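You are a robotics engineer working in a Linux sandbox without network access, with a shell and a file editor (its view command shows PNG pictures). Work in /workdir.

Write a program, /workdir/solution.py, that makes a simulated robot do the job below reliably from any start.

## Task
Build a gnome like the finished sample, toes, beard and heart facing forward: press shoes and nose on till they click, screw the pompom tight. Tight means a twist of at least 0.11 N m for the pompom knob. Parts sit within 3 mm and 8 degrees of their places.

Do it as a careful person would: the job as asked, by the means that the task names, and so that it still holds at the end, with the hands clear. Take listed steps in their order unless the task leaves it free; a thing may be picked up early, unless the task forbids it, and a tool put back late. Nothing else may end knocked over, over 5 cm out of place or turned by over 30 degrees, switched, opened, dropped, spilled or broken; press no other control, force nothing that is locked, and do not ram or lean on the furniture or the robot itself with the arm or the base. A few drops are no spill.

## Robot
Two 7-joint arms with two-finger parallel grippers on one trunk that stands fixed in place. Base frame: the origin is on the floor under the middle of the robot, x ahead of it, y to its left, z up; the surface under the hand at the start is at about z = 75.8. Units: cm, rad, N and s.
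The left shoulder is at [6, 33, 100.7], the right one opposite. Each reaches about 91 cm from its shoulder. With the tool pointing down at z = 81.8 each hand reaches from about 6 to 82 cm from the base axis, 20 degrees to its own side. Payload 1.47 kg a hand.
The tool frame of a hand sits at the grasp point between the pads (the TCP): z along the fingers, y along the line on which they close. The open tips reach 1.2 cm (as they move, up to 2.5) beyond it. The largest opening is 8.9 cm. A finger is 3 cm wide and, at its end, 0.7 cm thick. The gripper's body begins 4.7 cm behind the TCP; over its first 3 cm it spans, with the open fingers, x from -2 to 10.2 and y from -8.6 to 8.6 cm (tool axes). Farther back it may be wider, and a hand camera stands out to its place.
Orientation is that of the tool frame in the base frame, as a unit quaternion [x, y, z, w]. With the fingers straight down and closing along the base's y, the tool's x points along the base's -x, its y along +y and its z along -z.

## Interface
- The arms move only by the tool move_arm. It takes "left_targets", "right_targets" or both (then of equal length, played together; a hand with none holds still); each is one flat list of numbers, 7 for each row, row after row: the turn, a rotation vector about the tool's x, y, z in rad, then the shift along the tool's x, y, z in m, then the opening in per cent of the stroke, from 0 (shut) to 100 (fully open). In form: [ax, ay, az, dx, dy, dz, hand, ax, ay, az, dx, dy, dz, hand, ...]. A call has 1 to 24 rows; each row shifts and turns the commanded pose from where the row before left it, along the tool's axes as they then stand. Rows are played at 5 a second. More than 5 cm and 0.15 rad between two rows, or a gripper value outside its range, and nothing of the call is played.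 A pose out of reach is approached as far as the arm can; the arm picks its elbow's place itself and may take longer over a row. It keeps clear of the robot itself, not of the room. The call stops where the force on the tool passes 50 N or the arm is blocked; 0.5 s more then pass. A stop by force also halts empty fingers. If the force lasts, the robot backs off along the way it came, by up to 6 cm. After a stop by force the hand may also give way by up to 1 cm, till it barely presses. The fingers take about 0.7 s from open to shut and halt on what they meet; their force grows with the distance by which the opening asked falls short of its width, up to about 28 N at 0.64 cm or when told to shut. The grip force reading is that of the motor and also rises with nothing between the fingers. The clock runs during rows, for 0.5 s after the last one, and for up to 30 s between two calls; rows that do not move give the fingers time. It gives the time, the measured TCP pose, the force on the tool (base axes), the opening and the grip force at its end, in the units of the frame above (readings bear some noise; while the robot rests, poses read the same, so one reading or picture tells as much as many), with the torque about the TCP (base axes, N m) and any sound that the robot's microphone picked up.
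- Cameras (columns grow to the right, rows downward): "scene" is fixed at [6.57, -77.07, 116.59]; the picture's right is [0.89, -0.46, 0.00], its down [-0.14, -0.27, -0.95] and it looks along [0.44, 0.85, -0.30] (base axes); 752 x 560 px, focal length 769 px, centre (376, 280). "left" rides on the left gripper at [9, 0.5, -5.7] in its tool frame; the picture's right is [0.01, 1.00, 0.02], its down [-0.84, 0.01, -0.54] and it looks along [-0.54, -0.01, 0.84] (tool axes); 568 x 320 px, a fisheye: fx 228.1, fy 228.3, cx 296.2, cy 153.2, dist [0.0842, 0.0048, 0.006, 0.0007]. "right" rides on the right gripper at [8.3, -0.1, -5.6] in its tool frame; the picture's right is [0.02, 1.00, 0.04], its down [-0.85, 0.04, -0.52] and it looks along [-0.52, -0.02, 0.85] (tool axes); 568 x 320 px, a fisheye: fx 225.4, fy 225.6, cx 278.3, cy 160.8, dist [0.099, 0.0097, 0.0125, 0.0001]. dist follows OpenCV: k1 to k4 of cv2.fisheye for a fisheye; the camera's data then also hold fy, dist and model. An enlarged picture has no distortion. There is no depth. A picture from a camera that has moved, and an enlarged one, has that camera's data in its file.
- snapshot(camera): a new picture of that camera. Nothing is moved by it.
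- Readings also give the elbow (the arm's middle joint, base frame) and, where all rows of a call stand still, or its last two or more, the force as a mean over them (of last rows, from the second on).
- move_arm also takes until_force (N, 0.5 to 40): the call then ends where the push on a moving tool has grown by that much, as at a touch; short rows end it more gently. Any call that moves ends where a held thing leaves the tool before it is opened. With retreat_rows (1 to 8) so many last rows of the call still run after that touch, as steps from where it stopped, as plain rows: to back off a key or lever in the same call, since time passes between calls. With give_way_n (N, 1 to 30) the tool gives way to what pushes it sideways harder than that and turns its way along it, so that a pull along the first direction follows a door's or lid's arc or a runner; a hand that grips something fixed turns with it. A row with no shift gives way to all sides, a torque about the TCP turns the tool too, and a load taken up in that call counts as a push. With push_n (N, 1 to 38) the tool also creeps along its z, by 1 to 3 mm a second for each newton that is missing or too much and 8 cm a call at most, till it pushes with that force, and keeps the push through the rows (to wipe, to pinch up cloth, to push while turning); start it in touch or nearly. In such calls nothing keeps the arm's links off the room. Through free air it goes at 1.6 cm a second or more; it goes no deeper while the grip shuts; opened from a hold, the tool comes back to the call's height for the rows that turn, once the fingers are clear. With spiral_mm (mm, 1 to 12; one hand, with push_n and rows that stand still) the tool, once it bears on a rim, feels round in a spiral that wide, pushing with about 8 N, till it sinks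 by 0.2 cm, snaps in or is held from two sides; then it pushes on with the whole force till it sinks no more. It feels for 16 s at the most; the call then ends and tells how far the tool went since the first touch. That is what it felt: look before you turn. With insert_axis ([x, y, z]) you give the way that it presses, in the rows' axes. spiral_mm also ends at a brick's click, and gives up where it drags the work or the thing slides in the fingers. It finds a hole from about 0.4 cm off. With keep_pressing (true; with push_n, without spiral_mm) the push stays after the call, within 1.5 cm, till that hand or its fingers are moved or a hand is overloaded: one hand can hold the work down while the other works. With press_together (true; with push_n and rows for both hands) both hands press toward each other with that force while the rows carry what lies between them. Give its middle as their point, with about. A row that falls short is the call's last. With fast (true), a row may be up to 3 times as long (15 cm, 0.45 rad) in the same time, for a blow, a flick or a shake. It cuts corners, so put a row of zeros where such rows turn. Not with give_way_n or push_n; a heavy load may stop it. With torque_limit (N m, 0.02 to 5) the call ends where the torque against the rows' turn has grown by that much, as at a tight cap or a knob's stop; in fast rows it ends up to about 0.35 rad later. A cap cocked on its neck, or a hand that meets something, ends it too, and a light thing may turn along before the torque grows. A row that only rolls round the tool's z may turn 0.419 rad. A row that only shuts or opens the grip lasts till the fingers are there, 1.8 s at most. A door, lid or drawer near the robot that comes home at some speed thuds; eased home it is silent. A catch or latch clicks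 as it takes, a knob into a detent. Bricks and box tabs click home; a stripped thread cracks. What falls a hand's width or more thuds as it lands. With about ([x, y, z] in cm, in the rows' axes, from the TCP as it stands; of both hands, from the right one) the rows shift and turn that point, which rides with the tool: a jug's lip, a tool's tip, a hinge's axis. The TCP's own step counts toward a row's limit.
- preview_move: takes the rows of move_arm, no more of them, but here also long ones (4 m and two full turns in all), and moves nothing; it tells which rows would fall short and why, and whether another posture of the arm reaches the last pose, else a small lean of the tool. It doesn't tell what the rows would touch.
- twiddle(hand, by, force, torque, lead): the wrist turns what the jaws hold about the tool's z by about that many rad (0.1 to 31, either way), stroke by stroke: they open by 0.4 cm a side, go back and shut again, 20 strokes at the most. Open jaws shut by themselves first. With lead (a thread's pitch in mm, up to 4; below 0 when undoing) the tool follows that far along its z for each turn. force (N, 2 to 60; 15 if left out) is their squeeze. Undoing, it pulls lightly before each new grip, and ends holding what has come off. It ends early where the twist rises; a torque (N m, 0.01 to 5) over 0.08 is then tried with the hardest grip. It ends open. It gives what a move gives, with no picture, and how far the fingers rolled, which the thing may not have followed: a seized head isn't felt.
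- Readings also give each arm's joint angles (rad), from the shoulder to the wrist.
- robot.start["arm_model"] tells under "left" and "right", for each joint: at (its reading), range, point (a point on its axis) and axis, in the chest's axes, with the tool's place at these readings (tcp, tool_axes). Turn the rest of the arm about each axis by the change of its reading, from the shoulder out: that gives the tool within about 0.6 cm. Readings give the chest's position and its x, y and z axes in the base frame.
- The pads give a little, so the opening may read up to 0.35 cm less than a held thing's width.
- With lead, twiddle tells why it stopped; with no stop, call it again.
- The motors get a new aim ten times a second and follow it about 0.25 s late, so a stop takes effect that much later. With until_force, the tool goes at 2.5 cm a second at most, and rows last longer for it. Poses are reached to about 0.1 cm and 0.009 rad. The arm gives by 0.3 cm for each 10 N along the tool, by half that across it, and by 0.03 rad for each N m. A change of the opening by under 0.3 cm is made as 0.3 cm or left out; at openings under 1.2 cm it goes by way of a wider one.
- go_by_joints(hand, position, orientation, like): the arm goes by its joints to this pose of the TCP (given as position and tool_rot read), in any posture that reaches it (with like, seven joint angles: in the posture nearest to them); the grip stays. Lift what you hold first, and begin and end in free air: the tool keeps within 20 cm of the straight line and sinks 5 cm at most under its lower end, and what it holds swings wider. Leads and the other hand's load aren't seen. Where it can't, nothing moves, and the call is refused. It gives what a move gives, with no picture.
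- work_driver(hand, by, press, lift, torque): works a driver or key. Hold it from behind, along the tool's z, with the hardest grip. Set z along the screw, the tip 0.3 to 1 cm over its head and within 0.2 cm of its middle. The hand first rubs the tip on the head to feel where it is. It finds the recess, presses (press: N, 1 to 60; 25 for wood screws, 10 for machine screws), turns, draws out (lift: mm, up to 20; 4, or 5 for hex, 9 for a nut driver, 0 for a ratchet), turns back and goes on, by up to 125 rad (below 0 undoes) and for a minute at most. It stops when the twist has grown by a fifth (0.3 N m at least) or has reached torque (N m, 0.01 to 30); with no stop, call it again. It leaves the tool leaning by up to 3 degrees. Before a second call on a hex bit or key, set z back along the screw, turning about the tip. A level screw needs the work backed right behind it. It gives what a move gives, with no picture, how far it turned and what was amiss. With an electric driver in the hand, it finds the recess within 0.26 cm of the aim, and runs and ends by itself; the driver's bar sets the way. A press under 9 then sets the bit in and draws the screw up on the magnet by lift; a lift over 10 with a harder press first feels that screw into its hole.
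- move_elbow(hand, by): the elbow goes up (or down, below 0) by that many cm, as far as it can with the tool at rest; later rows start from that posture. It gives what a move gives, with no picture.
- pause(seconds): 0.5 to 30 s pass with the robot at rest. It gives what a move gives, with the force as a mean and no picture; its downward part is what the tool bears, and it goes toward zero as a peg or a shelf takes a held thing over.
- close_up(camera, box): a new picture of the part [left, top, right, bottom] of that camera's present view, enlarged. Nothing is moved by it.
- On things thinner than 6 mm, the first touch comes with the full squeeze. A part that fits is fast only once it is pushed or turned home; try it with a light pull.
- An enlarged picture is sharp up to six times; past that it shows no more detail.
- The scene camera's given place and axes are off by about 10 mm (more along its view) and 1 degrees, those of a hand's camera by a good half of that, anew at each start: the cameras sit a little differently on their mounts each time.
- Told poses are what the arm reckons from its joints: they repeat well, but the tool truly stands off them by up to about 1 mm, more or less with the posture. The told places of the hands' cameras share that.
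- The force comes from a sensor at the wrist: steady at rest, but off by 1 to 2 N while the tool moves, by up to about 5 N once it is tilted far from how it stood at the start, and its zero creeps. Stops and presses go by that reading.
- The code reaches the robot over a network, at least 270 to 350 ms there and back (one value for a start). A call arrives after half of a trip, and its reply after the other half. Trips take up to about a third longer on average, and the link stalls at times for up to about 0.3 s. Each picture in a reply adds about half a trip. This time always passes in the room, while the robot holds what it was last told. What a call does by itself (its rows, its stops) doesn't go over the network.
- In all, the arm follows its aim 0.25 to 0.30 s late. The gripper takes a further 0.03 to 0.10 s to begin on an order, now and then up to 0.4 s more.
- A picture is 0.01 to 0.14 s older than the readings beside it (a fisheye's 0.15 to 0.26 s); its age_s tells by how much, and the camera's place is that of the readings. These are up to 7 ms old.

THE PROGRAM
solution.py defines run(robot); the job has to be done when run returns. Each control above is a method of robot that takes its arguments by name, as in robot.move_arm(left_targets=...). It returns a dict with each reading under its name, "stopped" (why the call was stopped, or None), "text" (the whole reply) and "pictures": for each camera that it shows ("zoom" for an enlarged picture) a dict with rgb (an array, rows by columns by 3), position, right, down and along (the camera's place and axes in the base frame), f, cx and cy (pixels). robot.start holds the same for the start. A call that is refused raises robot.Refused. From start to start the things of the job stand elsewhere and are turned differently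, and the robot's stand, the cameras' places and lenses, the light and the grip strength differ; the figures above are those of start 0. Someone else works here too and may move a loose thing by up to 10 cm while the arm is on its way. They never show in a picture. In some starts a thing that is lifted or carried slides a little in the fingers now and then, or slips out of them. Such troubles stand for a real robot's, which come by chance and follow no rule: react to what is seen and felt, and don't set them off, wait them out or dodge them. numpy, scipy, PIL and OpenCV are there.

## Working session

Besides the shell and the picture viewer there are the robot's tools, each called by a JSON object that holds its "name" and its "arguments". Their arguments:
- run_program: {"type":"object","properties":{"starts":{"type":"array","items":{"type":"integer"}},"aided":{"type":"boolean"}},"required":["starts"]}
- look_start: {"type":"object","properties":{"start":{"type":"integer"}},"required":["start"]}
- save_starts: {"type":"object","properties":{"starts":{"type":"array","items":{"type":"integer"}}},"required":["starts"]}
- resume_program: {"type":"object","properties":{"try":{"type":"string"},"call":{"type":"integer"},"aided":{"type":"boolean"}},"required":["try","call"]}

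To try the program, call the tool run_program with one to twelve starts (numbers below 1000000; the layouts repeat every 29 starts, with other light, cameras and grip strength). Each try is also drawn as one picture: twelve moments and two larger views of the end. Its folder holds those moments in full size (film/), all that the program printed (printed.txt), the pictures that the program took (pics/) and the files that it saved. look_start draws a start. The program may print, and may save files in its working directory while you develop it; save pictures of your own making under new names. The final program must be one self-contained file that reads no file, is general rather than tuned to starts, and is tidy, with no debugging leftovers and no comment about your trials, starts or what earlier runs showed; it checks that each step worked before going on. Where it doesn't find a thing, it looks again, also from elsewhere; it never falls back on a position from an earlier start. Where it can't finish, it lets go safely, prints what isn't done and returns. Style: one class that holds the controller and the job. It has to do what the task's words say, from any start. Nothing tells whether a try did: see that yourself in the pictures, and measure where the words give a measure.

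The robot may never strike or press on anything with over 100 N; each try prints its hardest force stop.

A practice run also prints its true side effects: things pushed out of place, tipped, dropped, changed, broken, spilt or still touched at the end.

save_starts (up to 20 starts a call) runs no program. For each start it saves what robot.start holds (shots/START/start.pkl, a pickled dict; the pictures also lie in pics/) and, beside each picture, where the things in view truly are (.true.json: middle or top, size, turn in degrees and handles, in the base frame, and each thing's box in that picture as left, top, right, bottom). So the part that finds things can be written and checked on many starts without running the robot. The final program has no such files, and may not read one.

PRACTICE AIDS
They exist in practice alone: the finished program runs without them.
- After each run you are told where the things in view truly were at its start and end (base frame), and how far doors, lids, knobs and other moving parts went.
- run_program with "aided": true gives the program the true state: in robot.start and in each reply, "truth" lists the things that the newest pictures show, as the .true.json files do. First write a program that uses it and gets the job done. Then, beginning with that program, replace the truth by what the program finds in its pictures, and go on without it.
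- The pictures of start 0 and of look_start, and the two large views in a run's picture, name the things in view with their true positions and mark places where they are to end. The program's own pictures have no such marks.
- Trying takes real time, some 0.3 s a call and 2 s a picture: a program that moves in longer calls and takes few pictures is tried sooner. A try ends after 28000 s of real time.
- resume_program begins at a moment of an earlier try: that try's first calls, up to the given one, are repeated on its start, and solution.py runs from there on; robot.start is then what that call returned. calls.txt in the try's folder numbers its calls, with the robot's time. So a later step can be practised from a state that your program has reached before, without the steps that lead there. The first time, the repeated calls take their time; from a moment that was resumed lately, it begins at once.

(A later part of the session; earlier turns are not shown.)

```bash
cd /workdir/dev; sed -n 350,815p job.py
```

```text
    def picture(self, hand, middle, half):
        """An enlarged picture of a square of the hand camera's view."""
        shot = self.robot.close_up(camera=hand, box=np.r_[middle - half, middle + half].tolist())["pictures"]["zoom"]
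        pose = told_pose(shot) @ self.fix.get(hand, np.eye(4))
        return View(shot["rgb"], pose, shot["f"], np.array([shot["cx"], shot["cy"]]) - 0.5, self.blockers(hand))

    def look(self, hand, points, margin):
        """An enlarged picture that holds the points with that margin, as far as the lens sees."""
        lens, camera = self.lens[hand], self.tool(hand) @ self.mount[hand] @ self.fix[hand]
        local = carry(inverse(camera), points)
        angle = np.arctan2(np.hypot(local[:, 0], local[:, 1]), local[:, 2])
        bent = angle * np.polyval([*lens["dist"][::-1], 1], angle ** 2)
        pixels = unit(local[:, :2]) * bent[:, None] * lens["f"] + [lens["cx"], lens["cy"]]
        pad = lens["f"] * margin / np.linalg.norm(local, axis=1, keepdims=True)
        size = np.array(lens["rgb"].shape[1::-1])
        low, high = np.clip((pixels - pad).min(0), 0, size), np.clip((pixels + pad).max(0), 0, size)
        half = np.clip((high - low).max() / 2, 35, 150)
        return self.picture(hand, np.clip((low + high) / 2, half, size - half), half)

    def look_twice(self, hand, name):
        """Pictures of the thing from either side of where the hand is, as far as there is room."""
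        middle, points, views = self.aim[hand], self.surface(self.family(name)), []
        depth = carry(inverse(middle), points)[:, 2]
        points = points[depth > min(-2, np.median(depth))]
        sides = middle @ frame((0, -3, 0)), middle @ frame((0, 3, 0))
        for stand in [side if self.clear_to(hand, side) else middle for side in sides]:
            self.move(hand, stand)
            views.append(self.look(hand, points, 1.5))
        self.move(hand, middle, rest=0)
        return views

    def look_together(self, hand, points, margin):
        """The hand's picture of the points, and the other hand's if it is watching."""
        views = [self.look(hand, points, margin)]
        if self.watcher is not None:
            view = self.look(OTHER[hand], points, margin)
            views.append(view._replace(pose=shifted(view.pose, self.watcher)))
        return views

    def watch(self, hand, names, points, headings, elevation=40):
        """Takes the empty hand to where it sees these points of the things, if it can along one of the headings."""
        covers, tools, costs = self.solids(self.others(*names)) + self.blockers(hand)[8:], [], []
        for heading, slant, distance in product(range(0, 360, 20), (65, 50, 35, 15), (22, 30, 40)):
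            eye, rotation = points.mean(0) - distance * pointing(heading, slant)[:, 2], pointing(heading, slant - 42)
            aside = min(abs((heading - wanted + 180) % 360 - 180) for wanted in headings)
            tools.append(frame(eye - rotation @ self.mount[hand][:3, 3], rotation))
            unseen = hidden(eye, points, covers) | (unit(points - eye) @ pointing(heading, slant - 5)[:, 2] < 0.9)
            costs.append(8 * unseen.mean() + aside / 25 + abs(90 - slant - elevation) / 25 + distance / 25)
        awkward, joints = self.run_cost(hand, np.array(tools), np.array(tools), FULL, self.obstacles())
        balls = self.posed(hand, joints)[1]
        costs = costs + awkward + 4 * penalty(self.body_gap(hand, balls) - 6, 5)
        costs += 4 * penalty(room(balls[:, :19], self.obstacles(), self.floor) - 1, 4)
        if costs.min() == np.inf:
            raise Trouble("the %s hand gets no sight of the %s" % (hand, kind(names[0])))
        self.grip(hand, FULL)
        self.travel(hand, tools[costs.argmin()], joints[costs.argmin()])
        self.move(hand, self.aim[hand], rest=0)

    def post_watcher(self, name):
        """Has the free hand watch the held part; a small offset is its camera's, the rest a slide of the part."""
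        holder = self.parent[name]
        hand, pads = OTHER[holder], self.pads(holder)
        across = yaw_of(pads @ frame(rotation=yawed(90)))
        self.watch(hand, [name], carry(self.pose(name), np.outer([-0.5, -0.3, 0, 0.5, SKINS[kind(name)][:, 2].max()], UP)), [across, across + 180], 30)
        view = self.look(hand, self.surface(self.family(name)), 1.5)
        fit = self.refine(name, [view], [0.04] * 3 + [0.2] * 3 + [0.01], pads)
        if fit.support > 0.6:
            offset = (pads - fit.pose @ inverse(self.pose(name)) @ pads)[:3, 3]
            self.watcher = offset * min(0.25 / np.linalg.norm(offset), 1)
            slide = pads[:3, [0, 2]] @ ((self.watcher - offset) @ pads[:3, [0, 2]])
            self.attach(name, holder, shifted(self.pose(name), slide))

    def covered(self, views, *names):
        """The views with all else as what may hide these things."""
        others = self.solids(self.others(*names, *self.missing()))
        others += [moved(piece, self.pose("heart")) for piece in BULK["heart"]]
        return [view._replace(covers=view.covers + others) for view in views]

    def refine(self, name, views, spread, about, swell=0.0, guesses=()):
        """Fits the thing to the views where it is thought to be; failing that, farther off and at the guesses."""
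        shape, views = self.pieces(self.family(name), name), self.covered(views, name)
        best, guesses = fit_pose(shape, self.pose(name), views, spread, about, swell), chain([self.pose(name)], guesses)
        while best.support < 0.78 and (guess := next(guesses, None)) is not None:
            fit = fit_pose(shape, guess, views, np.r_[2.5 * np.array(spread[:6]), spread[6]], about, swell)
            best = fit if fit.support > best.support + 0.07 else best
        return best

    def turned_round(self, name, views):
        """Yields the likeliest pose of the base, or of a part on it, that may have turned where it is."""
        if "base" in (name, self.parent[name]) and SYMMETRY[kind(name)] < 3:
            poses = [self.pose("base") @ SEATS.get(name, np.eye(4)) @ frame(rotation=yawed(yaw)) for yaw in range(0, 360, 6)]
            yield likeliest(self.covered(views, name), self.pieces(self.family(name), name), poses)[0]

    def measure(self, name, views):
        """Places the thing anew by the views, unless it is hidden, and tells how well they show it."""
        turning = 0.001 if SYMMETRY[kind(name)] > 2 and not self.fallen(name) else 0.03 if name == "base" else 0.08
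        leaning = 0.02 if self.parent[name] in HANDS or name == "heart" else 0.003
        if name == "base":
            self.attach(name, None, frame(self.pose(name)[:3, 3], yawed(yaw_of(self.pose(name)))))
        about = self.pose(name) if self.parent[name] else frame(self.surface([name]).mean(0))
        fit = self.refine(name, views, [leaning, leaning, turning, 0.3, 0.3, 0.15, 0.01], about, guesses=self.turned_round(name, views))
        if fit.length < 3:
            return 0.0
        x, y, height = (inverse(self.seat(name)) @ fit.pose)[:3, 3] if self.parent[name] in THINGS else np.zeros(3)
        if fit.support < 0.5 or np.hypot(x, y) > 0.7 or height < -0.7:
            raise Moved("the %s is not where it was" % kind(name))
        self.attach(name, self.parent[name], fit.pose)
        return fit.support

    def glance(self, hand):
        """Makes sure, from where the hand is, that nobody has moved one of the tall things since the last survey."""
        for name in () if self.surveyed else ("base", "body", "hat"):
            if self.parent[name] is None:
                view = self.look(hand, self.surface(self.family(name)), 1.5)
                fit = self.refine(name, [view], [0.002] * 3 + [0.2] * 3 + [0.01], self.pose(name))
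                if fit.length > 12 and fit.support < 0.3:
                    raise Moved("the %s is not where it was" % name)

    def check_hold(self, name, fresh=False, views=()):
        """Finds how the part sits in the fingers: a fresh grip centres and turns it, later it may slide."""
        hand, points = self.parent[name], self.surface(self.family(name))
        about, spread = self.pads(hand), [0.015, 0.04, 0.04, 0.12, 0.02, 0.12, 0.002]
        slides = [about[:3, [0, 2]] @ (4.5 * step[:2]) for step in FEELING[2:]]
        slides += [-drop * UP for drop in np.arange(2, 0.6 * (points[:, 2].max() - about[2, 3]) + 1.2, 0.7)]
        if fresh:
            about[:3, :3] = yawed(yaw_of(about @ frame(rotation=yawed(90))) - 90)
            spread, slides, self.swell[name] = [0.01, 0.01, 0.1, 0.03, 0.1, 0.03, 0.03], [], 0.0
        fit = self.refine(name, [*self.look_together(hand, points, 1.2), *views], spread, about, self.swell[name],
                          [shifted(self.pose(name), slide) for slide in slides])
        if fit.support < 0.45:
            raise Trouble("the %s is not in the hand as it should be" % kind(name))
        self.attach(name, hand, fit.pose)
        self.swell[name] = fit.swell

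    def sight(self, name):
        """Places the held part and the mouth of its seat against each other by close pictures of both."""
        mouth = self.seat(name) @ frame((0, 0, ENTRIES[kind(name)]))
        views = self.look_together(self.parent[name], mouth[None, :3, 3], 2.2)
        self.check_hold(name, views=views)
        if name == "heart":
            views = [view._replace(covers=view.covers + self.pieces(THINGS[1:])) for view in views]
            fit = max((fit_pose([HOLE], shifted(self.pose("base"), 2 * aside), views, [0.001] * 3 + [0.3, 0.3, 0.15, 0.01], mouth)
                       for aside in FEELING), key=lambda fit: fit.support)
        else:
            fit = self.refine(host(name), views, [0.001] * 3 + [0.08, 0.08, 0.03, 0.01], mouth)
        if fit.support > 0.55:
            self.attach(host(name), self.parent[host(name)], fit.pose)

    def overlook(self, hand, x, y, heading, slant, roll):
        """A wide picture from high up, `slant` degrees from straight down, as near to that place as is easy."""
        arm, lens = self.arm[hand], self.lens[hand]
        rotation = pointing(arm.side * heading, slant - 32, arm.side * roll)
        tool = frame([x, arm.side * y, self.table + 40] - rotation @ self.mount[hand][:3, 3], rotation)
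        tools = np.array([shifted(tool, (-back, 0, 0)) for back in (0, 4, -4, 8, -8, 12, 16, 20)])
        joints, reached = posture_for(arm, tools)
        easy = reached & (comfort(arm, joints) > 0.1) & (self.body_gap(hand, self.posed(hand, joints)[1]) > 3)
        self.travel(hand, tools[easy.argmax()])
        self.move(hand, self.aim[hand], rest=0)
        return self.picture(hand, np.array([lens["cx"], lens["cy"]]), 140)

    def tour(self, hand, ahead):
        """Pictures of the hand's half of the table; its first tour also calibrates its camera."""
        self.grip(hand, FULL)
        if hand not in self.edge:
            self.edge[hand] = np.clip(mat_edge(self.overlook(hand, 40, 15, 20, 40, 0), self.table), 52, 80)
        views = [self.overlook(hand, self.edge[hand] + ahead + x, *rest) for x, *rest in TOUR]
        self.park(hand)
        if hand not in self.fix:
            self.fix[hand], mat = calibrate(views, self.table)
            self.table = np.median(mat[:, 2]) - MAT
            views = [view._replace(pose=view.pose @ self.fix[hand]) for view in views]
        return views

    def identify(self, name, views):
        """Seeks a missing thing in the views."""
        look, shape = LOOKS[kind(name)], self.pieces(self.family(name), name)
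        views, found = self.covered(views, name), []
        for rest in RESTS.get(name, [np.eye(4)]):
            for score, point in blobs(views, look.patches, self.table + carry(rest, look.mark)[2])[:3]:
                if score > max([look.merit] + [merit for merit, _ in found]):
                    fit = recognise(views, name, shape, rest, point)
                    found.append((score * fit.support ** 2, fit.pose))
        merit, pose = max(found, key=lambda entry: entry[0], default=(0, None))
        if merit > look.merit:
            self.attach(name, None, pose)

    def examine(self, name, point):
        """Looks from all round for the part, lying on any side near that point; tells whether it is there."""
        hand, point, views = "left" if point[1] > 0 else "right", np.r_[point[:2], self.table], []
        size = np.ptp(SKINS[kind(name)], axis=0).max()
        self.attach(name, None, NOWHERE)
        for heading in (-45, -135, 135, 45):
            self.watch(hand, [name], carry(frame(point), lathe((1, 1.2), sides=4)), [self.arm[hand].side * heading], 35)
            views.append(self.look(hand, [point + min(0.4 * size, 3) * UP], 1.8 + 0.6 * size))
        self.park(hand)
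        fit = recognise_lying(self.covered(views, name), kind(name), self.pieces(self.family(name), name), point)
        if fit.length * (fit.support - 0.52) > 3:
            self.attach(name, None, fit.pose)
        return name not in self.missing()

    def search(self, name, views, tried):
        """Seeks a part that was moved or has fallen: looks closely at the untried spots of its colour."""
        height = 3 if name in ("body", "hat", "beard") else 1.2
        points = [point for _, point in blobs(self.covered(views, name), LOOKS[kind(name)].patches[-1:], self.table + height)]
        for point in [point for point in points if all(np.linalg.norm(point - old) > 2 for old in tried)][:3]:
            tried.append(point)
            try:
                if self.examine(name, point):
                    return
            except Trouble as trouble:
                print(trouble)

    def confirm(self, name, views, enough=0.0):
        """Counts the thing as missing unless the views show it where it is thought to be."""
        with suppress(Moved):
            if self.measure(name, facing(views, self.pose(name)[:3, 3])[:5]) >= enough:
                return
        self.attach(name, None, NOWHERE)

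    def recover(self, name, views, tried):
        """Seeks a thing that has gone: a part may also have dropped onto its own seat."""
        if name in SEATS and host(name) not in self.missing():
            self.attach(name, host(name), self.seat(name))
            self.confirm(name, views, 0.62)
        if name in self.missing() and name in ("base", "sample", "beard", "heart"):
            self.identify(name, views)
        if name in self.missing() and kind(name) in LYING and not {"base", "sample"} & set(self.missing()):
            self.search(name, views, tried)

    def survey(self):
        """Looks the table over, again and again from elsewhere till every thing is found."""
        views, first, tried = [], self.bench is None, {name: [] for name in THINGS}
        for ahead in (0, 6, -8):
            for hand in HANDS:
                self.park(hand)
            self.floor = self.table + 25
            views += [view for hand in HANDS for view in self.tour(hand, ahead)]
            for name in self.others("stand", *self.missing(), *self.done):
                self.confirm(name, views)
            for name in self.missing() if first else ():
                self.identify(name, views)
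            self.floor = self.table + (TALL if first else 9)
            for name in self.missing() if ahead or not first else ():
                self.recover(name, views, tried[name])
            if not self.missing():
                break
        self.floor = self.table
        if set(self.missing()) - {"sample"}:
            raise Lost("cannot find: " + ", ".join(self.missing()))
        if self.on_stand("beard"):
            self.attach("stand", None, self.pose("beard"))
        places = [self.pose(name)[:2, 3] for name in self.others("sample")]
        if first:
            self.bench = ConvexHull(places).equations
        bench, self.surveyed = self.spots(2)[:, :2], True
        self.clutter = np.vstack([carve(views, self.solids(THINGS), self.table, bench), outskirts(np.vstack([bench, places]), self.table)])

    # ---- planning

    def run_cost(self, hand, lows, highs, opening, tree):
        """How awkward the straight run between each pair of tool poses is, and the posture to begin it in."""
        arm, cost = self.arm[hand], np.full(len(lows), np.inf)
        upper, reached = posture_for(arm, highs)
        lower, also = solve_joints(arm, lows, upper, 12)
        easy = np.minimum(comfort(arm, upper), comfort(arm, lower))
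        keep = np.flatnonzero(reached & also & (easy > 0.05) & (np.abs(upper - lower).max(1) < 1.0))
        if len(keep):
            body, fingers = hand_balls(round(opening, 1))
            gaps = []
            for share in (0, 0.2, 0.6, 1):
                tools, balls = self.posed(hand, lower[keep] + share * (upper - lower)[keep])
                tools[:, :3] = (lows + share * (highs - lows))[keep, :3]
                gaps.append([room(place_balls(tools, fingers), tree, self.table - 0.8), room(place_balls(tools, body), tree, self.table),
                             room(balls[:, 7:19], tree, self.table), self.body_gap(hand, balls)])
            finger, body, link, own = np.min(gaps, 0)
            passing = np.min([self.body_gap(hand, self.posed(hand, joints)[1]) for joints in np.linspace(self.joints(hand), upper[keep], 7)[3:]], 0)
            cost[keep] = (penalty(finger - 0.1, 1.0) + 3 * penalty(body - 0.3, 2.5) + 2 * penalty(link + 0.3, 3)
                          + penalty(own, 4) + 2 * penalty(easy[keep] - 0.05, 0.4)
                          + 0.02 * np.abs(upper[keep, 6]) + 0.15 * np.maximum(10 - passing, 0))
        for snag in self.snags[hand]:
            cost += 3 * np.exp(-8 * np.minimum(*(((joints - snag) ** 2).sum(1) for joints in (lower, upper))))
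        return cost, upper

    def extend(self, reaches, poses, way, tree, spare=FULL):
        """Goes on from each reach, in its grasp, to the best of the part's poses; `way` leads on to free air."""
        found, groups = [], {}
        for reach in reaches:
            groups.setdefault((reach.hand, reach.grasp.width + min(spare, reach.grasp.spare)), []).append(reach)
        for (hand, opening), group in groups.items():
            lows = np.concatenate([poses @ reach.grasp.tool for reach in group])
            costs, postures = self.run_cost(hand, lows, way(lows), opening, tree)
            for reach, cost, joints in zip(group, costs.reshape(len(group), -1), postures.reshape(len(group), -1, 7)):
                k = cost.argmin()
                if cost[k] < np.inf:
                    found.append(Reach(reach.cost + cost[k], hand, reach.grasp, poses[k], way, joints[k], reach))
        return found

    def to_rest(self, name, reaches, pose):
        """Extends the reaches to the part lying in that pose."""
        rise = {"body": 6.5, "hat": 7.5, "beard": 7.0}.get(name, 5.5)
        return self.extend(reaches, alike(name, pose), backed(2, rise), self.obstacles(name))

    def to_seat(self, name, reaches):
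        """Extends the reaches to the part's seat on the base."""
        way, tree = raised(max(ENTRIES[kind(name)] + 2.2, 3.4 if name == "pompom" else 6.0)), self.obstacles(name)
        if self.parent[name] == "base" and name in ("body", "beard", "heart"):
            way = self.leaving(name, OFF_SEAT)
        gives = self.extend(reaches, alike(name, self.seat(name)), way, tree, 0.2)
        return [give for give in gives if name != "heart" or self.extend([give], give.pose[None], OFF_HEART, tree, 0.8)]

    def takes(self, name, grasps, hands=HANDS):
        """The ways to take up the part; the fingers hardly open on its seat and where there is no room."""
        wide, narrow = holds(grasps, hands), holds([grasp._replace(spare=0.8) for grasp in grasps], hands)
        if self.parent[name]:
            return narrow
        return self.to_rest(name, wide, self.pose(name)) or self.to_rest(name, narrow, self.pose(name))

    def level_takes(self, name):
        """Further ways to take up a part that lies awkwardly."""
        grasps = level_grasps(kind(name), self.pose(name))
        return self.extend(holds(grasps), self.pose(name)[None], OFF_TABLE, self.obstacles(name))

    def spots(self, spacing):
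        """Places on the table among those where the parts lay."""
        grid = GRID[::round(spacing / CELL), ::round(spacing / CELL)].reshape(-1, 2)
        grid = grid[(grid @ self.bench[:, :2].T + self.bench[:, 2]).max(1) < 0]
        return np.c_[grid, np.full(len(grid), self.table)]

    def open_spots(self, name):
        """Yields a few spots with the most room round them."""
        spots = self.spots(2)
        space = np.minimum(self.obstacles(name).query(spots + UP)[0], 9)
        space -= 0.01 * np.linalg.norm(spots - self.pose(name)[:3, 3], axis=1)
        for _ in range(6):
            spot = spots[space.argmax()]
            space[np.linalg.norm(spots - spot, axis=1) < 9] = -9
            yield spot

    def rests(self, name):
        """Poses in which the part can be set down, each with a cost."""
        if name == "beard":
            return [(abs(yaw) / 60, self.pose("stand") @ frame(rotation=yawed(yaw))) for yaw in range(-90, 91, 15)]
        if name == "base":
            return [(0, frame((*self.pose(name)[:2, 3], self.table), yawed(yaw_of(self.pose(name)))))]
        tree, rest, rests = self.obstacles(name), RESTS.get(name, [np.eye(4)])[0], []
        rest = shifted(rest, -carry(rest, MIDDLES[kind(name)]) * [1, 1, 0])
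        for spot in self.open_spots(name):
            for yaw in range(0, 360, 360 if SYMMETRY[kind(name)] > 2 else 45):
                pose = frame(spot, yawed(yaw)) @ rest
                rests.append((3 * penalty(tree.query(carry(pose, SKINS[kind(name)]))[0].min() - 1, 3), pose))
        return [(cost, pose) for cost, pose in rests if cost < np.inf]

    def plan_rest(self, name, takes):
        """Where to set the part down, if possible so that it can go to its seat from there."""
        if name == "nose":
            holder = cheapest(self.takes("beard", LAYING_GRASPS))
            gives = holds(GRASPS[name], [OTHER[holder.hand]] if holder else HANDS)
        else:
            gives = self.to_seat(name, holds(GRASPS[kind(name)])) if name in SEATS else []
        plans = []
        for cost, pose in self.rests(name):
            put = cheapest(self.to_rest(name, takes, pose))
            if put:
                onward = cheapest(self.to_rest(name, gives, pose))
                cost += onward.cost - 0.02 * self.arm[onward.hand].side * pose[1, 3] if onward else 20
                plans.append(put._replace(cost=cost + put.cost))
        return cheapest(plans) or self.plan_righting(name, takes)

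    def plan_righting(self, name, takes):
        """How to set the part down as upright as a grasp allows, if need be from just above the table."""
        tree, plans = self.obstacles(name), []
        places = np.array([frame(spot, yawed(yaw)) for spot in self.open_spots(name) for yaw in range(0, 360, 45)])
        places = places[tree.query(places[:, :3, 3] + UP)[0] > np.ptp(SKINS[kind(name)][:, 0]) / 2 + 1.5]
        tools = np.array([frame(rotation=pointing(0, tilt)) for tilt in range(-72, 50, 4)])
        for take in takes if len(places) else ():
            poses = tools @ inverse(take.grasp.tool)
            body, fingers = ((place_balls(tools, balls) @ [0, 0, 1, -1]).min(1) for balls in hand_balls(take.grasp.width))
            bottom = (poses[:, 2, :3] @ SKINS[kind(name)].T).min(1) + poses[:, 2, 3]
            drop = np.maximum(bottom - np.minimum(fingers - 0.1, body - 1.2), 0)
            lean = np.arccos(np.clip(poses[:, 2, :3] @ UPRIGHT.get(name, UP), -1, 1))
            costs = 3 * lean + 4 * (lean > (0.8 if kind(name) == "shoe" else 0.4)) + drop ** 2
            k = costs.argmin()
            pose = shifted(poses[k], (drop[k] - bottom[k]) * UP - carry(poses[k], MIDDLES[kind(name)]) * [1, 1, 0])
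            plans += self.extend([take._replace(cost=take.cost + costs[k])], places @ pose, OFF_TABLE, tree)
        if not plans:
            raise Trouble("no hand can move the %s" % kind(name))
        return cheapest(plans)

    def seat_cost(self, name):
        """How awkward the part's seat is to get at; the hat covers the rod, so the pompom's seat counts with it."""
        give = cheapest(self.to_seat(name, holds(GRASPS[kind(name)])))
        return (give.cost if give else np.inf) + (self.seat_cost("pompom") if name == "hat" else 0)

    def plan_base(self, name):
        """A place close by for the base from which the part's seat is within reach."""
        home, tree, places = self.pose("base"), self.obstacles("base"), []
        yaws = (0,) if SYMMETRY[kind(name)] > 2 else (0, 20, -20)
        for distance, heading, yaw in product((2.5, 4.2, 7), range(90, 271, 45), yaws):
            pose = shifted(home, yawed(heading) @ (distance, 0, 0)) @ frame(rotation=yawed(yaw))
            self.attach("base", None, pose)
            gap = tree.query(self.surface(["base"]))[0].min()
            cost = penalty(gap - 0.5, 2) + (distance / 4) ** 3 / 2 + abs(yaw) / 40
            places.append((cost + self.seat_cost(name) if cost < np.inf else cost, pose))
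        self.attach("base", None, home)
        cost, pose = min(places, key=lambda place: place[0])
        put = cheapest(self.to_rest("base", self.takes("base", ROD_GRASPS), pose))
        if cost == np.inf or not put:
            raise Trouble("no hand reaches the seat of the %s" % kind(name))
        return put

    def meeting(self, take, fetches, spots, lying):
        """The best place for the beard, taken that way and lying that way, and the other hand's reach to its peg."""
        holder, presser, tree, pairs = take.hand, OTHER[take.hand], self.obstacles("beard", "nose"), []
        first = place_balls(take.grasp.tool[None], np.vstack(hand_balls(take.grasp.width)))
        for fetch, spin in product(fetches, (0, 180)):
            nose = SEATS["nose"] @ frame(rotation=yawed(spin))
            second = place_balls((nose @ fetch.grasp.tool)[None], np.vstack(hand_balls(fetch.grasp.width)))
            crowding = 2 * penalty(ball_gap(first, second)[0] - 0.4, 2)
            pairs.append((take.cost + fetch.cost + crowding + spin / 900, fetch, nose))
        cost, fetch, nose = min(pairs, key=lambda pair: pair[0], default=(np.inf, None, None))
        if cost == np.inf or (place_balls(lying[None], first[0]) @ [0, 0, 1, -1]).min() < 0.3:
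            return Reach(np.inf, holder, take.grasp), None
        places = np.array([frame(spot, yawed(yaw)) @ lying for spot, yaw in product(spots, range(0, 360, 30))])
        held, pressed = places @ take.grasp.tool, nose @ fetch.grasp.tool
        holding, first = self.run_cost(holder, held, raised(5)(held), take.grasp.width, self.obstacles("beard"))
        above = places @ frame((6, 0, 0))
        pressing, second = self.run_cost(presser, places @ pressed, above @ pressed, fetch.grasp.width, tree)
        balls = self.posed(holder, solve_joints(self.arm[holder], held, first, 8)[0])[1]
        gaps = ball_gap(balls[:, 7:], self.posed(presser, second)[1][:, 7:])
        costs = cost + holding + pressing + penalty(gaps - 3, 6)
        costs += penalty(tree.query(places[:, :3, 3])[0] - 4, 4)
        if fetch.joints is not None:
            swept = np.vstack(self.posed(presser, np.linspace(self.joints(presser), fetch.joints, 7)[3:])[1])
            costs += 2 * penalty(ball_gap(balls, swept) - 5, 6)
        k = costs.argmin()
        return (Reach(costs[k], holder, take.grasp, places[k], raised(5), first[k], take),
                Reach(0, presser, fetch.grasp, places[k] @ nose, raised(6, places[k, :3, 0]), second[k], fetch))

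    def plan_meeting(self):
        """How one hand holds the beard on its back and the other brings the nose; None for both if they cannot."""
        spots, plans = self.spots(1), []
        space = self.obstacles("beard").query(spots + 2 * UP)[0]
        spots = thinned(spots[np.argsort(-space)[:1 + (space > 4.2).sum()]], 5)
        for holder, presser in OTHER.items():
            fetches = self.takes("nose", GRASPS["nose"], [presser])
            plans += [self.meeting(take, fetches, spots, lying) for take in self.takes("beard", LAYING_GRASPS, [holder]) for lying in ON_BACK]
        return min([plan for plan in plans if plan[0].cost < np.inf], key=lambda plan: plan[0].cost, default=(None, None))

    def plan_push(self, name, hand):
        """The shut hand's pose just over the part: flat on the nose, with a corner on a shoe so as not to turn it."""
        (front, _, axis), tool, other = self.pose(name)[:3, :3].T, self.aim[hand][:3, :3], OTHER[hand]
        neighbour = place_balls(self.tool(other)[None], np.vstack(hand_balls(round(self.width(other), 1))))[0]
        present, side = np.arcsin(-axis @ tool[:, 0]), np.sign(front @ tool[:, 0])
        for lean in (0 if name == "nose" else side * max(side * present, rad(14)), present):
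            corner = 1.4 * np.sign(lean) * (name != "nose" or abs(lean) > 0.08)
            top = frame(carry(self.pose(name), 2.45 * UP), tool @ turn([0, present - lean, 0]))
            goal = top @ frame((-corner, 0, -fingertip(0)))
            body = place_balls(goal[None], hand_balls(0)[0])
            if min(room(body, self.obstacles()), ball_gap(body, neighbour)) > 0.5 and self.clear_to(hand, shifted(goal, 4 * axis)):
                break
        return goal

    # ---- handling

    def grasp(self, name, take):
        """Looks at the part from close by and takes hold of it."""
```

```bash
cd /workdir/dev; sed -n 812,1177p job.py
```

```text
    # ---- handling

    def grasp(self, name, take):
        """Looks at the part from close by and takes hold of it."""
        hand, grasp, parent = take.hand, take.grasp, self.parent[name]
        self.attach(name, parent, min(alike(name, self.pose(name)), key=lambda pose: np.abs(pose - take.pose).sum()))
        self.grip(hand, grasp.width + grasp.spare)
        self.travel(hand, self.leaving(name, take.way)(take.pose @ grasp.tool), take.joints)
        self.measure(name, self.look_twice(hand, name))
        goal = self.pose(name) @ grasp.tool
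        self.exit[hand] = self.leaving(name, take.way)(goal)
        self.withdraw(hand)
        self.glide(hand, shifted(goal, 0.6 * unit((self.aim[hand] - goal)[:3, 3])))
        if room(place_balls(goal[None], hand_balls(grasp.width)[1]), cKDTree(np.zeros((1, 3))), self.table)[0] < 0.1:
            self.settle(hand, shifted(goal, 0.25 * UP))
            self.feed(hand, shifted(goal, -0.15 * UP), 1.2, 0.1)
        else:
            self.settle(hand, goal)
        if abs(self.grip(hand, 0) - grasp.width) > min(0.5, grasp.width / 2):
            self.grip(hand, grasp.width + grasp.spare)
            raise Trouble("missed the %s" % kind(name))
        self.taken[name] = self.pose(name)
        self.attach(name, hand)
        self.exit[hand] = take.way(self.aim[hand]) if parent else shifted(self.aim[hand], 7 * UP)
        self.check_hold(name, fresh=True)

    def leaving(self, name, way):
        """The empty hand's way from the part to free air: the upright heart is in the way of fingers that rise."""
        return OFF_HEART if name == "heart" and self.parent[name] == "base" else way

    def release(self, name, parent, way):
        """Leaves the held part where it is."""
        hand = self.parent[name]
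        self.ease(hand)
        self.attach(name, parent)
        self.let_go(hand, self.leaving(name, way))

    def let_go(self, hand, way):
        """Opens the hand a little and takes it that way to free air."""
        self.grip(hand, self.width(hand) + 0.8)
        self.exit[hand] = way(self.aim[hand])
        self.withdraw(hand)

    def bring(self, name, give):
        """Takes up the part, unless it is held, and carries it to where it is lowered from."""
        if self.parent[name] != give.hand:
            self.grasp(name, give.before)
            self.glide(give.hand, self.exit[give.hand])
            self.glance(OTHER[give.hand])
        self.travel(give.hand, give.way(self.holding(name, give.pose)), give.joints)

    def set_down(self, name, put):
        """Brings the part to a resting place, by feel from higher up if it is unclear how it is held."""
        self.bring(name, put)
        hand, above = put.hand, 1.8
        try:
            self.check_hold(name)
        except Trouble:
            above = 5.0
        goal = self.holding(name, put.pose)
        self.exit[hand] = shifted(goal, 5.5 * UP)
        self.withdraw(hand)
        for aside in FEELING if put.pose[2, 3] > self.table + 6 and name == "beard" else FEELING[:1]:
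            self.settle(hand, shifted(goal, 2 * aside + above * UP))
            self.feed(hand, shifted(goal, 2 * aside - 0.6 * UP), 2.5, 0.25)
            if self.tool(hand)[2, 3] < goal[2, 3] + 0.7:
                return self.release(name, None, put.way)
        self.release(name, None, put.way)
        raise Trouble("the %s does not lie as it should" % kind(name))

    def insert(self, name, give):
        """Starts the held part on its peg or rod, or in its hole, feeling round if it does not go."""
        hand, entry = give.hand, ENTRIES[kind(name)]
        self.check_hold(name)
        self.measure(host(name), self.look_twice(hand, host(name)))
        self.exit[hand] = give.way(self.holding(name, self.seated(name)))
        self.withdraw(hand)
        self.glide(hand, self.holding(name, self.seated(name) @ frame((entry + 0.8) * UP)))
        for attempt, aside in enumerate(FEELING[:1] + FEELING):
            if attempt == (name != "heart") and name not in ("nose", "pompom"):
                self.post_watcher(name)
            self.sight(name)
            if np.linalg.norm(turn_of((self.local[name] @ give.grasp.tool)[:3, :3])[:2]) > 0.25:
                raise Trouble("the %s has tipped in the fingers" % kind(name))
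            seat = self.seated(name)
            self.settle(hand, self.holding(name, seat @ frame(aside + (entry + 0.3) * UP)))
            self.feed(hand, shifted(self.aim[hand], -0.95 * seat[:3, 2]), 2.5)
            if self.height(name) < entry - 0.3:
                return
            self.move(hand, shifted(self.aim[hand], 0.8 * seat[:3, 2]))
        raise Trouble("the %s does not go on" % kind(name))

    def lower(self, name, give):
        """Slides the part down to its seat and lets it go; the hat just above it, so as not to turn the beard."""
        hand = give.hand
        if self.height(name) > 2:
            self.glide(hand, shifted(self.aim[hand], (0.7 - self.height(name)) * UP))
        self.square(name)
        self.feed(hand, shifted(self.aim[hand], ((0.25 if name == "hat" else -0.8) - self.height(name)) * UP), 8 if name == "heart" else 2)
        if self.height(name) > 0.7:
            raise Trouble("the %s does not go down" % kind(name))
        self.release(name, "base", give.way)

    def square(self, name):
        """Turns the held part about its seat's axis till it faces forward."""
        if SYMMETRY[kind(name)] < 3:
            self.check_hold(name)
            if self.height(name) > ENTRIES[kind(name)]:
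                raise Trouble("the %s has slid in the fingers" % kind(name))
            pose, hand = self.pose(name), self.parent[name]
            squared = pose @ frame(rotation=yawed(yaw_of(inverse(pose) @ self.seated(name))))
            self.move(hand, squared @ inverse(pose) @ self.aim[hand])

    def lay_back(self, hold):
        """Holds the beard with its back on the table, which bears the push on the nose."""
        self.bring("beard", hold)
        self.check_hold("beard")
        goal = self.holding("beard", hold.pose)
        self.glide(hold.hand, shifted(goal, 0.7 * UP))
        self.feed(hold.hand, shifted(goal, -0.9 * UP), 2.5)

    def push_home(self, name, hand):
        """Presses on the very top of the part with the shut fingertips."""
        self.attach(name, host(name), self.seated(name))
        if name == "nose":
            self.check_hold("beard")
        self.measure(name, self.look_twice(hand, name))
        if abs(yaw_of(inverse(self.seated(name)) @ self.pose(name))) > 3:
            raise Trouble("the %s has turned on its peg" % kind(name))
        self.grip(hand, 0)
        axis, goal = self.pose(name)[:3, 2], self.plan_push(name, hand)
        self.exit[hand] = shifted(goal, 4 * axis)
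        self.withdraw(hand)
        self.settle(hand, goal)
        self.feed(hand, shifted(self.aim[hand], -5.2 * axis), 36, 0.3, 1.1)
        self.ease(hand)
        self.withdraw(hand)

    def press(self, name, give):
        """Presses the part onto its peg till it clicks: in the grip, and then harder than the grip can."""
        hand, clicks = give.hand, self.clicks
        self.square(name)
        try:
            self.feed(hand, shifted(self.aim[hand], -(self.height(name) + 1.1) * self.seat(name)[:3, 2]), 14)
            self.release(name, host(name), give.way)
            for _ in range(3):
                if self.clicks == clicks:
                    self.push_home(name, hand)
        finally:
            if self.clicks > clicks:
                self.clicked.add(name)
                self.done.add(name)

    def steady(self, hand):
        """Presses the base onto the table with the shut fingers; gives their hold, or None if they cannot."""
        sweep = carry(self.tool(OTHER[hand]), lathe((12, -11), (12, -2)))
        tree = cKDTree(np.vstack([self.obstacles().data, sweep]))
        sides = alike("body", self.pose("base"))
        hold = cheapest(self.extend(holds(STEADYING_GRASPS, [hand]), sides, backed(6), tree, 0))
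        if hold:
            self.grip(hand, 0)
            self.travel(hand, hold.way(hold.pose @ hold.grasp.tool), hold.joints)
        return hold if hold and self.bear_down(hold) else None

    def bear_down(self, hold):
        """Sets the steadying fingers down afresh on their spot; tells whether they press."""
        hand, spot = hold.hand, hold.pose @ hold.grasp.tool
        self.ease(hand)
        self.move(hand, shifted(self.aim[hand], 0.4 * UP))
        self.glide(hand, shifted(spot, 0.3 * UP))
        return self.feed(hand, shifted(spot, -2.8 * UP), 15, 0.3) > 10

    def turn_left(self, hand):
        """How far the wrist can still turn clockwise."""
        return 2.8 + self.arm[hand].side * self.joints(hand)[6]

    def spin(self, hand, angle, **options):
        """Turns the tool about its own axis."""
        count = 1 + int(abs(angle) / 0.4)
        goal = self.aim[hand] @ frame(rotation=turn([0, 0, angle]))
        return self.play(hand, [[0, 0, angle / count, 0, 0, 0]] * count, goal, **options)

    def regrip(self, hand, hold):
        """Lets go of the pompom, turns the wrist back and takes it again, centred on the rod and clear of the hat."""
        helper = OTHER[hand]
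        self.grip(hand, 4.3)
        pushes = [self.force(helper)]
        self.spin(hand, self.turn_left(hand) - 5.5)
        pushes.append(self.force(helper))
        self.settle(hand, frame((self.seat("pompom") @ GRASPS["pompom"][0].tool)[:3, 3], self.aim[hand][:3, :3]))
        pushes.append(self.force(helper))
        if hold and (np.linalg.norm(np.ptp(pushes, axis=0)) > 2 or pushes[-1][2] < 8):
            self.bear_down(hold)
        if self.grip(hand, 0) < 2.5:
            raise Trouble("the pompom is not on the rod")

    def screw(self, give):
        """Screws the pompom down stroke by stroke, and tightens it till the wrist feels enough twist at rest."""
        hand, firm = give.hand, 0
        self.attach("pompom", "base")
        try:
            self.grip(hand, 4.3)
            zero, hold = self.twist(hand), self.steady(OTHER[hand])
            push = 3 if hold else 8
            for _ in range(14):
                self.regrip(hand, hold)
                if self.spin(hand, self.turn_left(hand) - 0.9, rest=0, push_n=push, torque_limit=0.08):
                    if hold:
                        self.bear_down(hold)
                    for _ in range(10):
                        self.spin(hand, 0.07, rest=0, **{} if hold else {"push_n": push})
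                        firm += self.twist(hand) - zero >= TIGHT
                        if firm == 2:
                            return
            raise Trouble("the pompom does not get tight")
        finally:
            self.grip(hand, 4.3)
            self.exit[hand] = give.way(self.aim[hand])
            self.withdraw(hand)

    # ---- checking and recovering

    def inspect(self, name):
        """Checks by pictures from two sides that the part sits right, and that those before it still do."""
        holder, views = host(name), []
        self.attach(name, holder, self.seated(name))
        parts = [part for part in self.family(holder)[1:] if self.faults[part] < REFITS]
        telling = [part for part in parts if part not in ("body", "beard", "hat")] or [name]
        points = np.array([self.surface([part]).mean(0) for part in telling])
        hand = "left" if points[:, 1].mean() > 0 else "right"
        for aside in (-40, 40):
            self.watch(hand, telling, points, [yaw_of(self.pose(holder)) + 180 + aside], 50)
            views.append(self.look(hand, self.surface(self.family(holder)), 1.0))
        self.park(hand)
        self.measure(holder, views)
        self.done.add(name)
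        for part in parts:
            self.judge(part, views)

    def judge(self, name, views):
        """Has a part that does not sit right fitted again, unless it is clicked on or clamped for good."""
        finished = "pompom" in self.done
        firm = name in self.clicked or name == "beard" and finished
        self.faults[name] += 1
        if not firm:
            self.done.discard(name)
        self.measure(name, views)
        off = inverse(self.seated(name)) @ self.pose(name)
        if firm or name not in CLICKING and np.linalg.norm(off[:3, 3]) < 0.3:
            self.attach(name, host(name), self.seated(name) @ frame(rotation=off[:3, :3]))
            if abs(yaw_of(off)) < (8 if firm else 4 + finished + self.faults[name] / 2):
                self.done.add(name)
                self.faults[name] -= 1
            elif firm and finished:
                self.faults[name] = REFITS

    def make_way(self, name):
        """Moves the base or the part to where a hand can bring them together."""
        if name != "nose" and self.seat_cost(name) == np.inf:
            self.set_down("base", self.plan_base(name))
        else:
            takes = self.takes(name, GRASPS[kind(name)] + SHIFTING_GRASPS.get(kind(name), []))
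            takes = takes or sorted(self.level_takes(name), key=lambda take: take.cost)[:30]
            self.set_down(name, self.plan_rest(name, takes))
        self.clear_hands()

    def stand_up(self, name):
        """Turns a fallen part toward its feet, or takes the beard to its stand, and looks how it has come to lie."""
        tree, grasps = cKDTree(self.surface(self.family(name), name)), ROLLING_GRASPS[kind(name)]
        tools = np.array([grasp.tool for grasp in grasps])
        gaps = room(place_balls(tools, np.vstack(hand_balls(grasps[0].width))), tree)
        takes = self.takes(name, [grasp for grasp, gap in zip(grasps, gaps) if gap > -0.12])
        if name == "beard":
            self.set_down(name, self.plan_rest(name, takes))
        else:
            self.set_down(name, self.plan_righting(name, takes + self.level_takes(name)))
        self.clear_hands()
        if not self.on_stand(name) and not self.examine(name, carry(self.pose(name), MIDDLES[kind(name)])):
            raise Trouble("the %s has rolled off" % kind(name))

    def install(self, name):
        """Fits one part, or makes way for it if no hand can bring it to its seat."""
        for part in (host(name), name):
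            if self.fallen(part):
                return self.stand_up(part)
        grasps = GRASPS[kind(name)]
        if name == "beard" and self.parent[name]:
            grasps = TURNING_GRASPS + ([] if self.parent["hat"] else grasps)
        if name == "nose":
            hold, give = self.plan_meeting()
        else:
            hold, give = None, cheapest(self.to_seat(name, self.takes(name, grasps)))
        if not give and self.parent[name]:
            self.faults[name] = REFITS
            return self.done.add(name)
        if not give or name == "hat" and self.seat_cost(name) == np.inf:
            return self.make_way(name)
        if hold:
            self.lay_back(hold)
        if self.parent[name]:
            self.grasp(name, give)
        else:
            self.bring(name, give)
            self.insert(name, give)
        if name == "pompom":
            self.screw(give)
        else:
            (self.press if name in CLICKING else self.lower)(name, give)
        self.clear_hands()
        self.inspect(name)

    def put_away(self, name, wary):
        """Sets the held part down; when wary of things that were moved, by a high way and where it lay before."""
        hand = self.parent[name]
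        held = holds([Grasp(inverse(self.local[name]), round(self.width(hand), 1), 0)], [hand])
        back = wary and cheapest(self.extend(held, alike(name, self.taken[name]), raised(19), self.obstacles(name)))
        high = shifted(self.aim[hand], max(self.table + 22 - self.pose(name)[2, 3], 0) * UP)
        if wary and self.clear_to(hand, high):
            self.exit[hand] = high
            self.withdraw(hand)
        self.set_down(name, back or self.plan_rest(name, held))

    def clear_hands(self, wary=False):
        """Parks the hands after leaving what they hold on its seat or, like a loose nose, at a resting place."""
        for hand in sorted(HANDS, key=lambda hand: ("beard" in self.load(hand), bool(self.load(hand)))):
            for name in filter(self.engaged, self.load(hand)[:1]):
                if name != "nose" or name in self.clicked:
                    self.release(name, host(name), OFF_SEAT)
            self.withdraw(hand)
            for name in self.load(hand)[:1]:
                self.put_away(name, wary)
            self.park(hand)

    def give_up(self):
        """Clears the hands; what cannot be taken to a resting place is lowered till it touches."""
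        with suppress(Trouble):
            self.clear_hands()
        for hand in HANDS:
            for name in self.load(hand)[:1]:
                with suppress(Trouble):
                    height = self.surface([name])[:, 2].min() - self.table
                    self.move(hand, shifted(self.aim[hand], -height * UP), step=1, until_force=5)
                    self.release(name, None, OFF_SEAT)

    def build(self):
        """Fits the parts in turn; after any trouble it clears the hands and looks the table over anew."""
        tries, unsure, wary = Counter(), True, False
        while (name := next((name for name in SEATS if name not in self.done), None)) and tries[name] < 14:
            tries[name] += 1
            try:
                self.surveyed = False
                if unsure:
                    self.clear_hands(wary)
                    if self.parent[name] is None and name in ("nose", "pompom"):
                        self.attach(name, None, NOWHERE)
                    self.survey()
                unsure = True
                self.install(name)
                unsure = False
            except (Trouble, ValueError, self.robot.Refused) as trouble:
                tries[name] += 6 * isinstance(trouble, Lost)
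                wary = isinstance(trouble, Moved)
                print("%s: %s" % (name, trouble))
        self.give_up()
        left = [name for name in SEATS if name not in self.done or self.faults[name] >= REFITS]
        print("not done: " + ", ".join(left) if left else "the gnome is built")
```

```bash
cd /workdir/dev; cat aid.py; cat mkres.py; cat t_scr.py; cat mk.sh
```

```text
import pickle,time,traceback
np.set_printoptions(suppress=True,linewidth=200,precision=2)
def column(xy,z0,z1,r):
    return lathe(*[(0.01,z1),(r,z1),(r,z0)],at=frame((*xy,0)),sides=int(8+r*8))
KEYS={'log slice base':'base','gnome body':'body','gnome beard':'beard','gnome hat':'hat','heart pick':'heart','gnome shoe':'shoe','gnome nose':'nose','pompom knob':'pompom','finished sample gnome':'sample','drying stand':'stand','sample sign':'sign'}
def truth_poses(T):
    out={}
    for t in T:
        key=KEYS.get(t['name'])
        if key is None or 'size' not in t: continue
        if key=='shoe': key='shoe2' if 'shoe1' in out else 'shoe1'
        p=frame((*t['centre'][:2],t['foot_top_z'][0]),yawed(t['yaw']-90))
        if key[:4]=='shoe': p=p@frame((-0.65,0,0))
        if key=='beard': p=p@frame((-0.6,0,4.3))
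        if key=='heart': p=frame(t['centre'],p[:3,:3]@ALONG_X)@frame((0,0,-5.95))
        out[key]=p
    return out

class Dev(GnomeBuilder):
    def __init__(self,robot):
        self.log,self.pics,self.fits,self.n,self.marks,self.ids=[],[],[],0,[],[]
        self.out=open('log.txt','w'); self.truth=None
        super().__init__(robot)
    def say(self,*a): print('#%d t%.0f'%(self.n,self.state['t']),*a,file=self.out,flush=True)
    def call(self,control,**a):
        self.n+=1
        try: stopped=super().call(control,**a)
        except Refusal as e: self.say('-- refused',e,a if control!='move_arm' else ''); raise
        r=self.state
        self.log.append((self.n,control,a,{k:v for k,v in r.items() if k not in('pictures','text','truth')}))
        extra=[l[:110] for l in r['text'].split('\n') if l.strip() and not l.startswith(('stops so far','head pan','t:','left_','right_','chest','left joints','right joints'))]
        if extra:
            h=a.get('hand') or ('left' if 'left_targets' in a else 'right'); self.show(h,'   '+control[:4],extra)
        return stopped
    def show(self,h,tag='',extra=()):
        r=self.state
        self.say(tag,h[0],np.array(r[h+'_position']),'F',r[h+'_contact_force'],'tw %.2f'%self.twist(h),'w',r[h+'_grip_width'],*extra)
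    def picture(self,hand,middle,half):
        zoom=self.robot.close_up
        class R:
            def close_up(_,**a): r=zoom(**a); self.truth=r.get('truth'); return r
        robot,self.robot=self.robot,R()
        try: v=super().picture(hand,middle,half)
        finally: self.robot=robot
        self.n+=1; self.ids.append(v.rgb)
        if any(t['name'] in KEYS and 'size' in t and t['centre'][2]<60 for t in self.truth or []): raise SystemError('on the floor')
        self.pics.append(dict(jpg=cv2.imencode('.jpg',v.rgb[...,::-1],[1,92])[1],pose=v.pose,f=v.f,centre=v.centre,tag='#%d'%self.n,hand=hand,tool={h:self.tool(h) for h in HANDS},width={h:self.width(h) for h in HANDS},fixed=hand in self.fix,balls=self.posed(OTHER[hand],self.joints(OTHER[hand]))[1][0,7:20],truth=self.truth))
        return v
    def against(self,name,pose):
        P=[p for n,p in truth_poses(self.truth or []).items() if kind(n)==kind(name)]
        T=[t for t in self.truth or [] if KEYS.get(t['name'])==kind(name) and 'size' in t]
        if not T: return ''
        c=carry(pose,CENTRES[kind(name)]); t=min(T,key=lambda t:np.linalg.norm(c-t['centre']))
        return 'err %s'%(c-t['centre']).round(1)+(' %.0f'%((yaw_of(pose)-t['yaw']+270)%360-180) if SYMMETRY[kind(name)]<3 else '')
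    def refine(self,name,views,spread,about,swell=0.0,guesses=()):
        before=self.pose(name); f=super().refine(name,views,spread,about,swell,guesses)
        idx=[[k for k,p in enumerate(self.ids) if p is v.rgb][0] for v in views]
        self.fits.append(dict(name=name,idx=idx,before=before,fit=tuple(f),spread=spread,about=about,swell=swell,poses={n:self.pose(n) for n in THINGS},family=self.family(name),eyes=[v.pose for v in views]))
        d=inverse(before)@f.pose
        self.say('  fit%d'%(len(self.fits)-1),name,self.parent[name],f.pose[:3,3].round(2),'%.1f'%yaw_of(f.pose),'d',d[:3,3].round(2),np.degrees(turn_of(d[:3,:3])).round(1),'sup %.2f len %.0f'%f[2:],self.against(name,f.pose))
        return f
    def identify(self,name,views):
        super().identify(name,views); self.say('  found',name,self.pose(name)[:3,3],'%.0f'%yaw_of(self.pose(name)),'up',self.pose(name)[2,:3])
    def tour(self,hand,ahead):
        v=super().tour(hand,ahead); self.say('  tour',hand,'edge %.0f table %.2f'%(self.edge[hand],self.table)); return v
    def feed(self,hand,goal,*a):
        k=len(self.log); p0=self.tool(hand)[:3,3]; f0=self.force(hand); ax=unit((goal-self.aim[hand])[:3,3])
        push=super().feed(hand,goal,*a)
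        self.say('  feed',' '.join('%.2f:%.0f'%((r[hand+'_position']-p0)@ax,(f0-r[hand+'_contact_force'])@ax) for *_,r in self.log[k:]),*['h %.2f'%self.height(n) for n in self.load(hand)[:1] if n in SEATS])
        return push
    def spin(self,hand,angle,**o):
        s=super().spin(hand,angle,**o)
        if angle>0: self.show(hand,'  spin %.2f'%angle)
        return s
    def mark(self,what):
        self.say('==',what)
        self.marks.append((self.n,pickle.dumps({k:getattr(self,k) for k in 'aim exit opening lens mount fix edge table floor parent local clutter bench faults swell clicks clicked done snags'.split() if k!='lens'})))
    def install(self,name):
        self.mark(name)
        if name==self.stop: raise SystemError('enough')
        try: super().install(name)
        except Trouble as e: self.say('!!',e); raise
    surveys=0; most=5; stop=None
    def survey(self):
        self.surveys+=1
        if self.surveys>self.most: raise SystemError('too many surveys')
        super().survey()
    def post_watcher(self,name): self.say('-- watcher'); super().post_watcher(name); self.say('  shift',self.watcher)
    def examine(self,name,point):
        k=len(self.pics); ok=super().examine(name,point); p=self.pose(name)
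        T=[(t['centre'],t.get('tilt')) for t in self.truth or [] if KEYS.get(t['name'])==kind(name) and 'size' in t]
        self.fits.append(dict(name=name,idx=list(range(k,len(self.pics))),before=frame(point),fit=(p,0,0,0),poses={n:self.pose(n) for n in THINGS},family=self.family(name)))
        self.say('-- examine%d'%(len(self.fits)-1),name,point.round(1),ok,carry(p,CENTRES[kind(name)]).round(1),'tilt %.0f'%np.degrees(np.arccos(np.clip(p[2,2],-1,1))),'true',T); return ok
    def inspect(self,name): self.say('  inspect'); super().inspect(name)
    def push_home(self,name,h): super().push_home(name,h); self.say('-- push lean %.0f'%np.degrees(np.arcsin(-self.pose(name)[:3,2]@self.aim[h][:3,0])))
    def bear_down(self,h): self.say('-- bear'); return super().bear_down(h)
    def grip(self,hand,opening):
        w=super().grip(hand,opening)
        if opening==0 and w>.2: self.show(hand,'  grip',['G',self.state[hand+'_grasp_force'],'tilt %.0f'%np.degrees(np.arcsin(-self.tool(hand)[2,0]))])
        return w
    def clear_hands(self,wary=False):
        try: super().clear_hands(wary)
        except Trouble as e: self.say('!! clear',e); raise
    def set_down(self,name,takes):
        self.say('-- set down',name); super().set_down(name,takes)
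    def save(self):
        pickle.dump({'pics':self.pics,'log':self.log,'truth':self.robot.start.get('truth'),'fix':self.fix,'mount':self.mount,'fits':self.fits,'marks':self.marks,'lens':{h:{k:v for k,v in l.items() if k!='rgb'} for h,l in self.lens.items()}},open('data.pkl','wb'))
CENTRES={'base':(0,0,10.72),'sample':(0,0,11.5),'body':(0,0,3.3),'hat':(0,0,4.4),'beard':(.55,0,-.85),'heart':(0,0,5.95),'shoe':(.65,0,1.05),'nose':(0,0,1),'pompom':(0,0,1.4)}
# mkres.py RUN START MARK script.py : solution.py that revives the builder at that mark (resume at the printed call); script defines go(c)
import sys,pickle,glob,base64,numpy as np
run,s,k=map(int,sys.argv[1:4]); d=pickle.load(open(f'/workdir/runs/{run:03d}_start{s}/data.pkl','rb')); n,blob=d['marks'][k]
st=pickle.load(open(f'/workdir/shots/{s%29}/start.pkl','rb'))
lens=d.get('lens') or {h:{k:v for k,v in st['pictures'][h].items() if k!='rgb'} for h in ('left','right')}
src=''.join(open(f'/workdir/dev/{f}.py').read() for f in 'core vis geo det job aid drops drop'.split())
src+='\nimport base64\nSAVED=pickle.loads(base64.b64decode(%r))\n'%base64.b64encode(pickle.dumps((pickle.loads(blob),lens,d['truth'])))+open(sys.argv[4]).read()+'''
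def run(robot):
    state,lens,truth=SAVED
    robot.start['pictures']={h:dict(l,rgb=np.zeros((320,568,3),np.uint8)) for h,l in lens.items()}; robot.start['truth']=truth
    c=Drop(robot); c.__dict__.update(state); c.n=%d; c.drops={}
    try: go(c)
    except SystemError as e: print(e)
    finally: c.say('end'); c.save()
'''%n
open('/workdir/solution.py','w').write(src); print('resume at',n,[m[0] for m in d['marks']])
exec(open('ld.py').read())
def trace(run,s):
    d=load(run,s); on=False; last=None
    for n,c,a,r in d['log']:
        if 'torque_limit' in a:
            h='left' if 'left_targets' in a else 'right'; o=OTHER[h]
            if not on: print(s,h,'helper z',Rotation.from_quat(r[o+'_tool_rot']).as_matrix()[:,2],'joints',np.array(r[h+'_joint angles']),np.array(r[o+'_joint angles']))
            on=True
            print(n,np.array(r[h+'_position']),r[h+'_contact_force'],'| before',np.array(last[o+'_position']),last[o+'_contact_force'],'after',np.array(r[o+'_position']),r[o+'_contact_force'],'S' if r['stopped'] else '')
        last=r
    return d
for s in sys.argv[2:]: d=trace(int(sys.argv[1]),int(s))
#!/bin/sh
cd /workdir/dev; cat core.py vis.py geo.py det.py job.py "$@" > ../solution.py
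```

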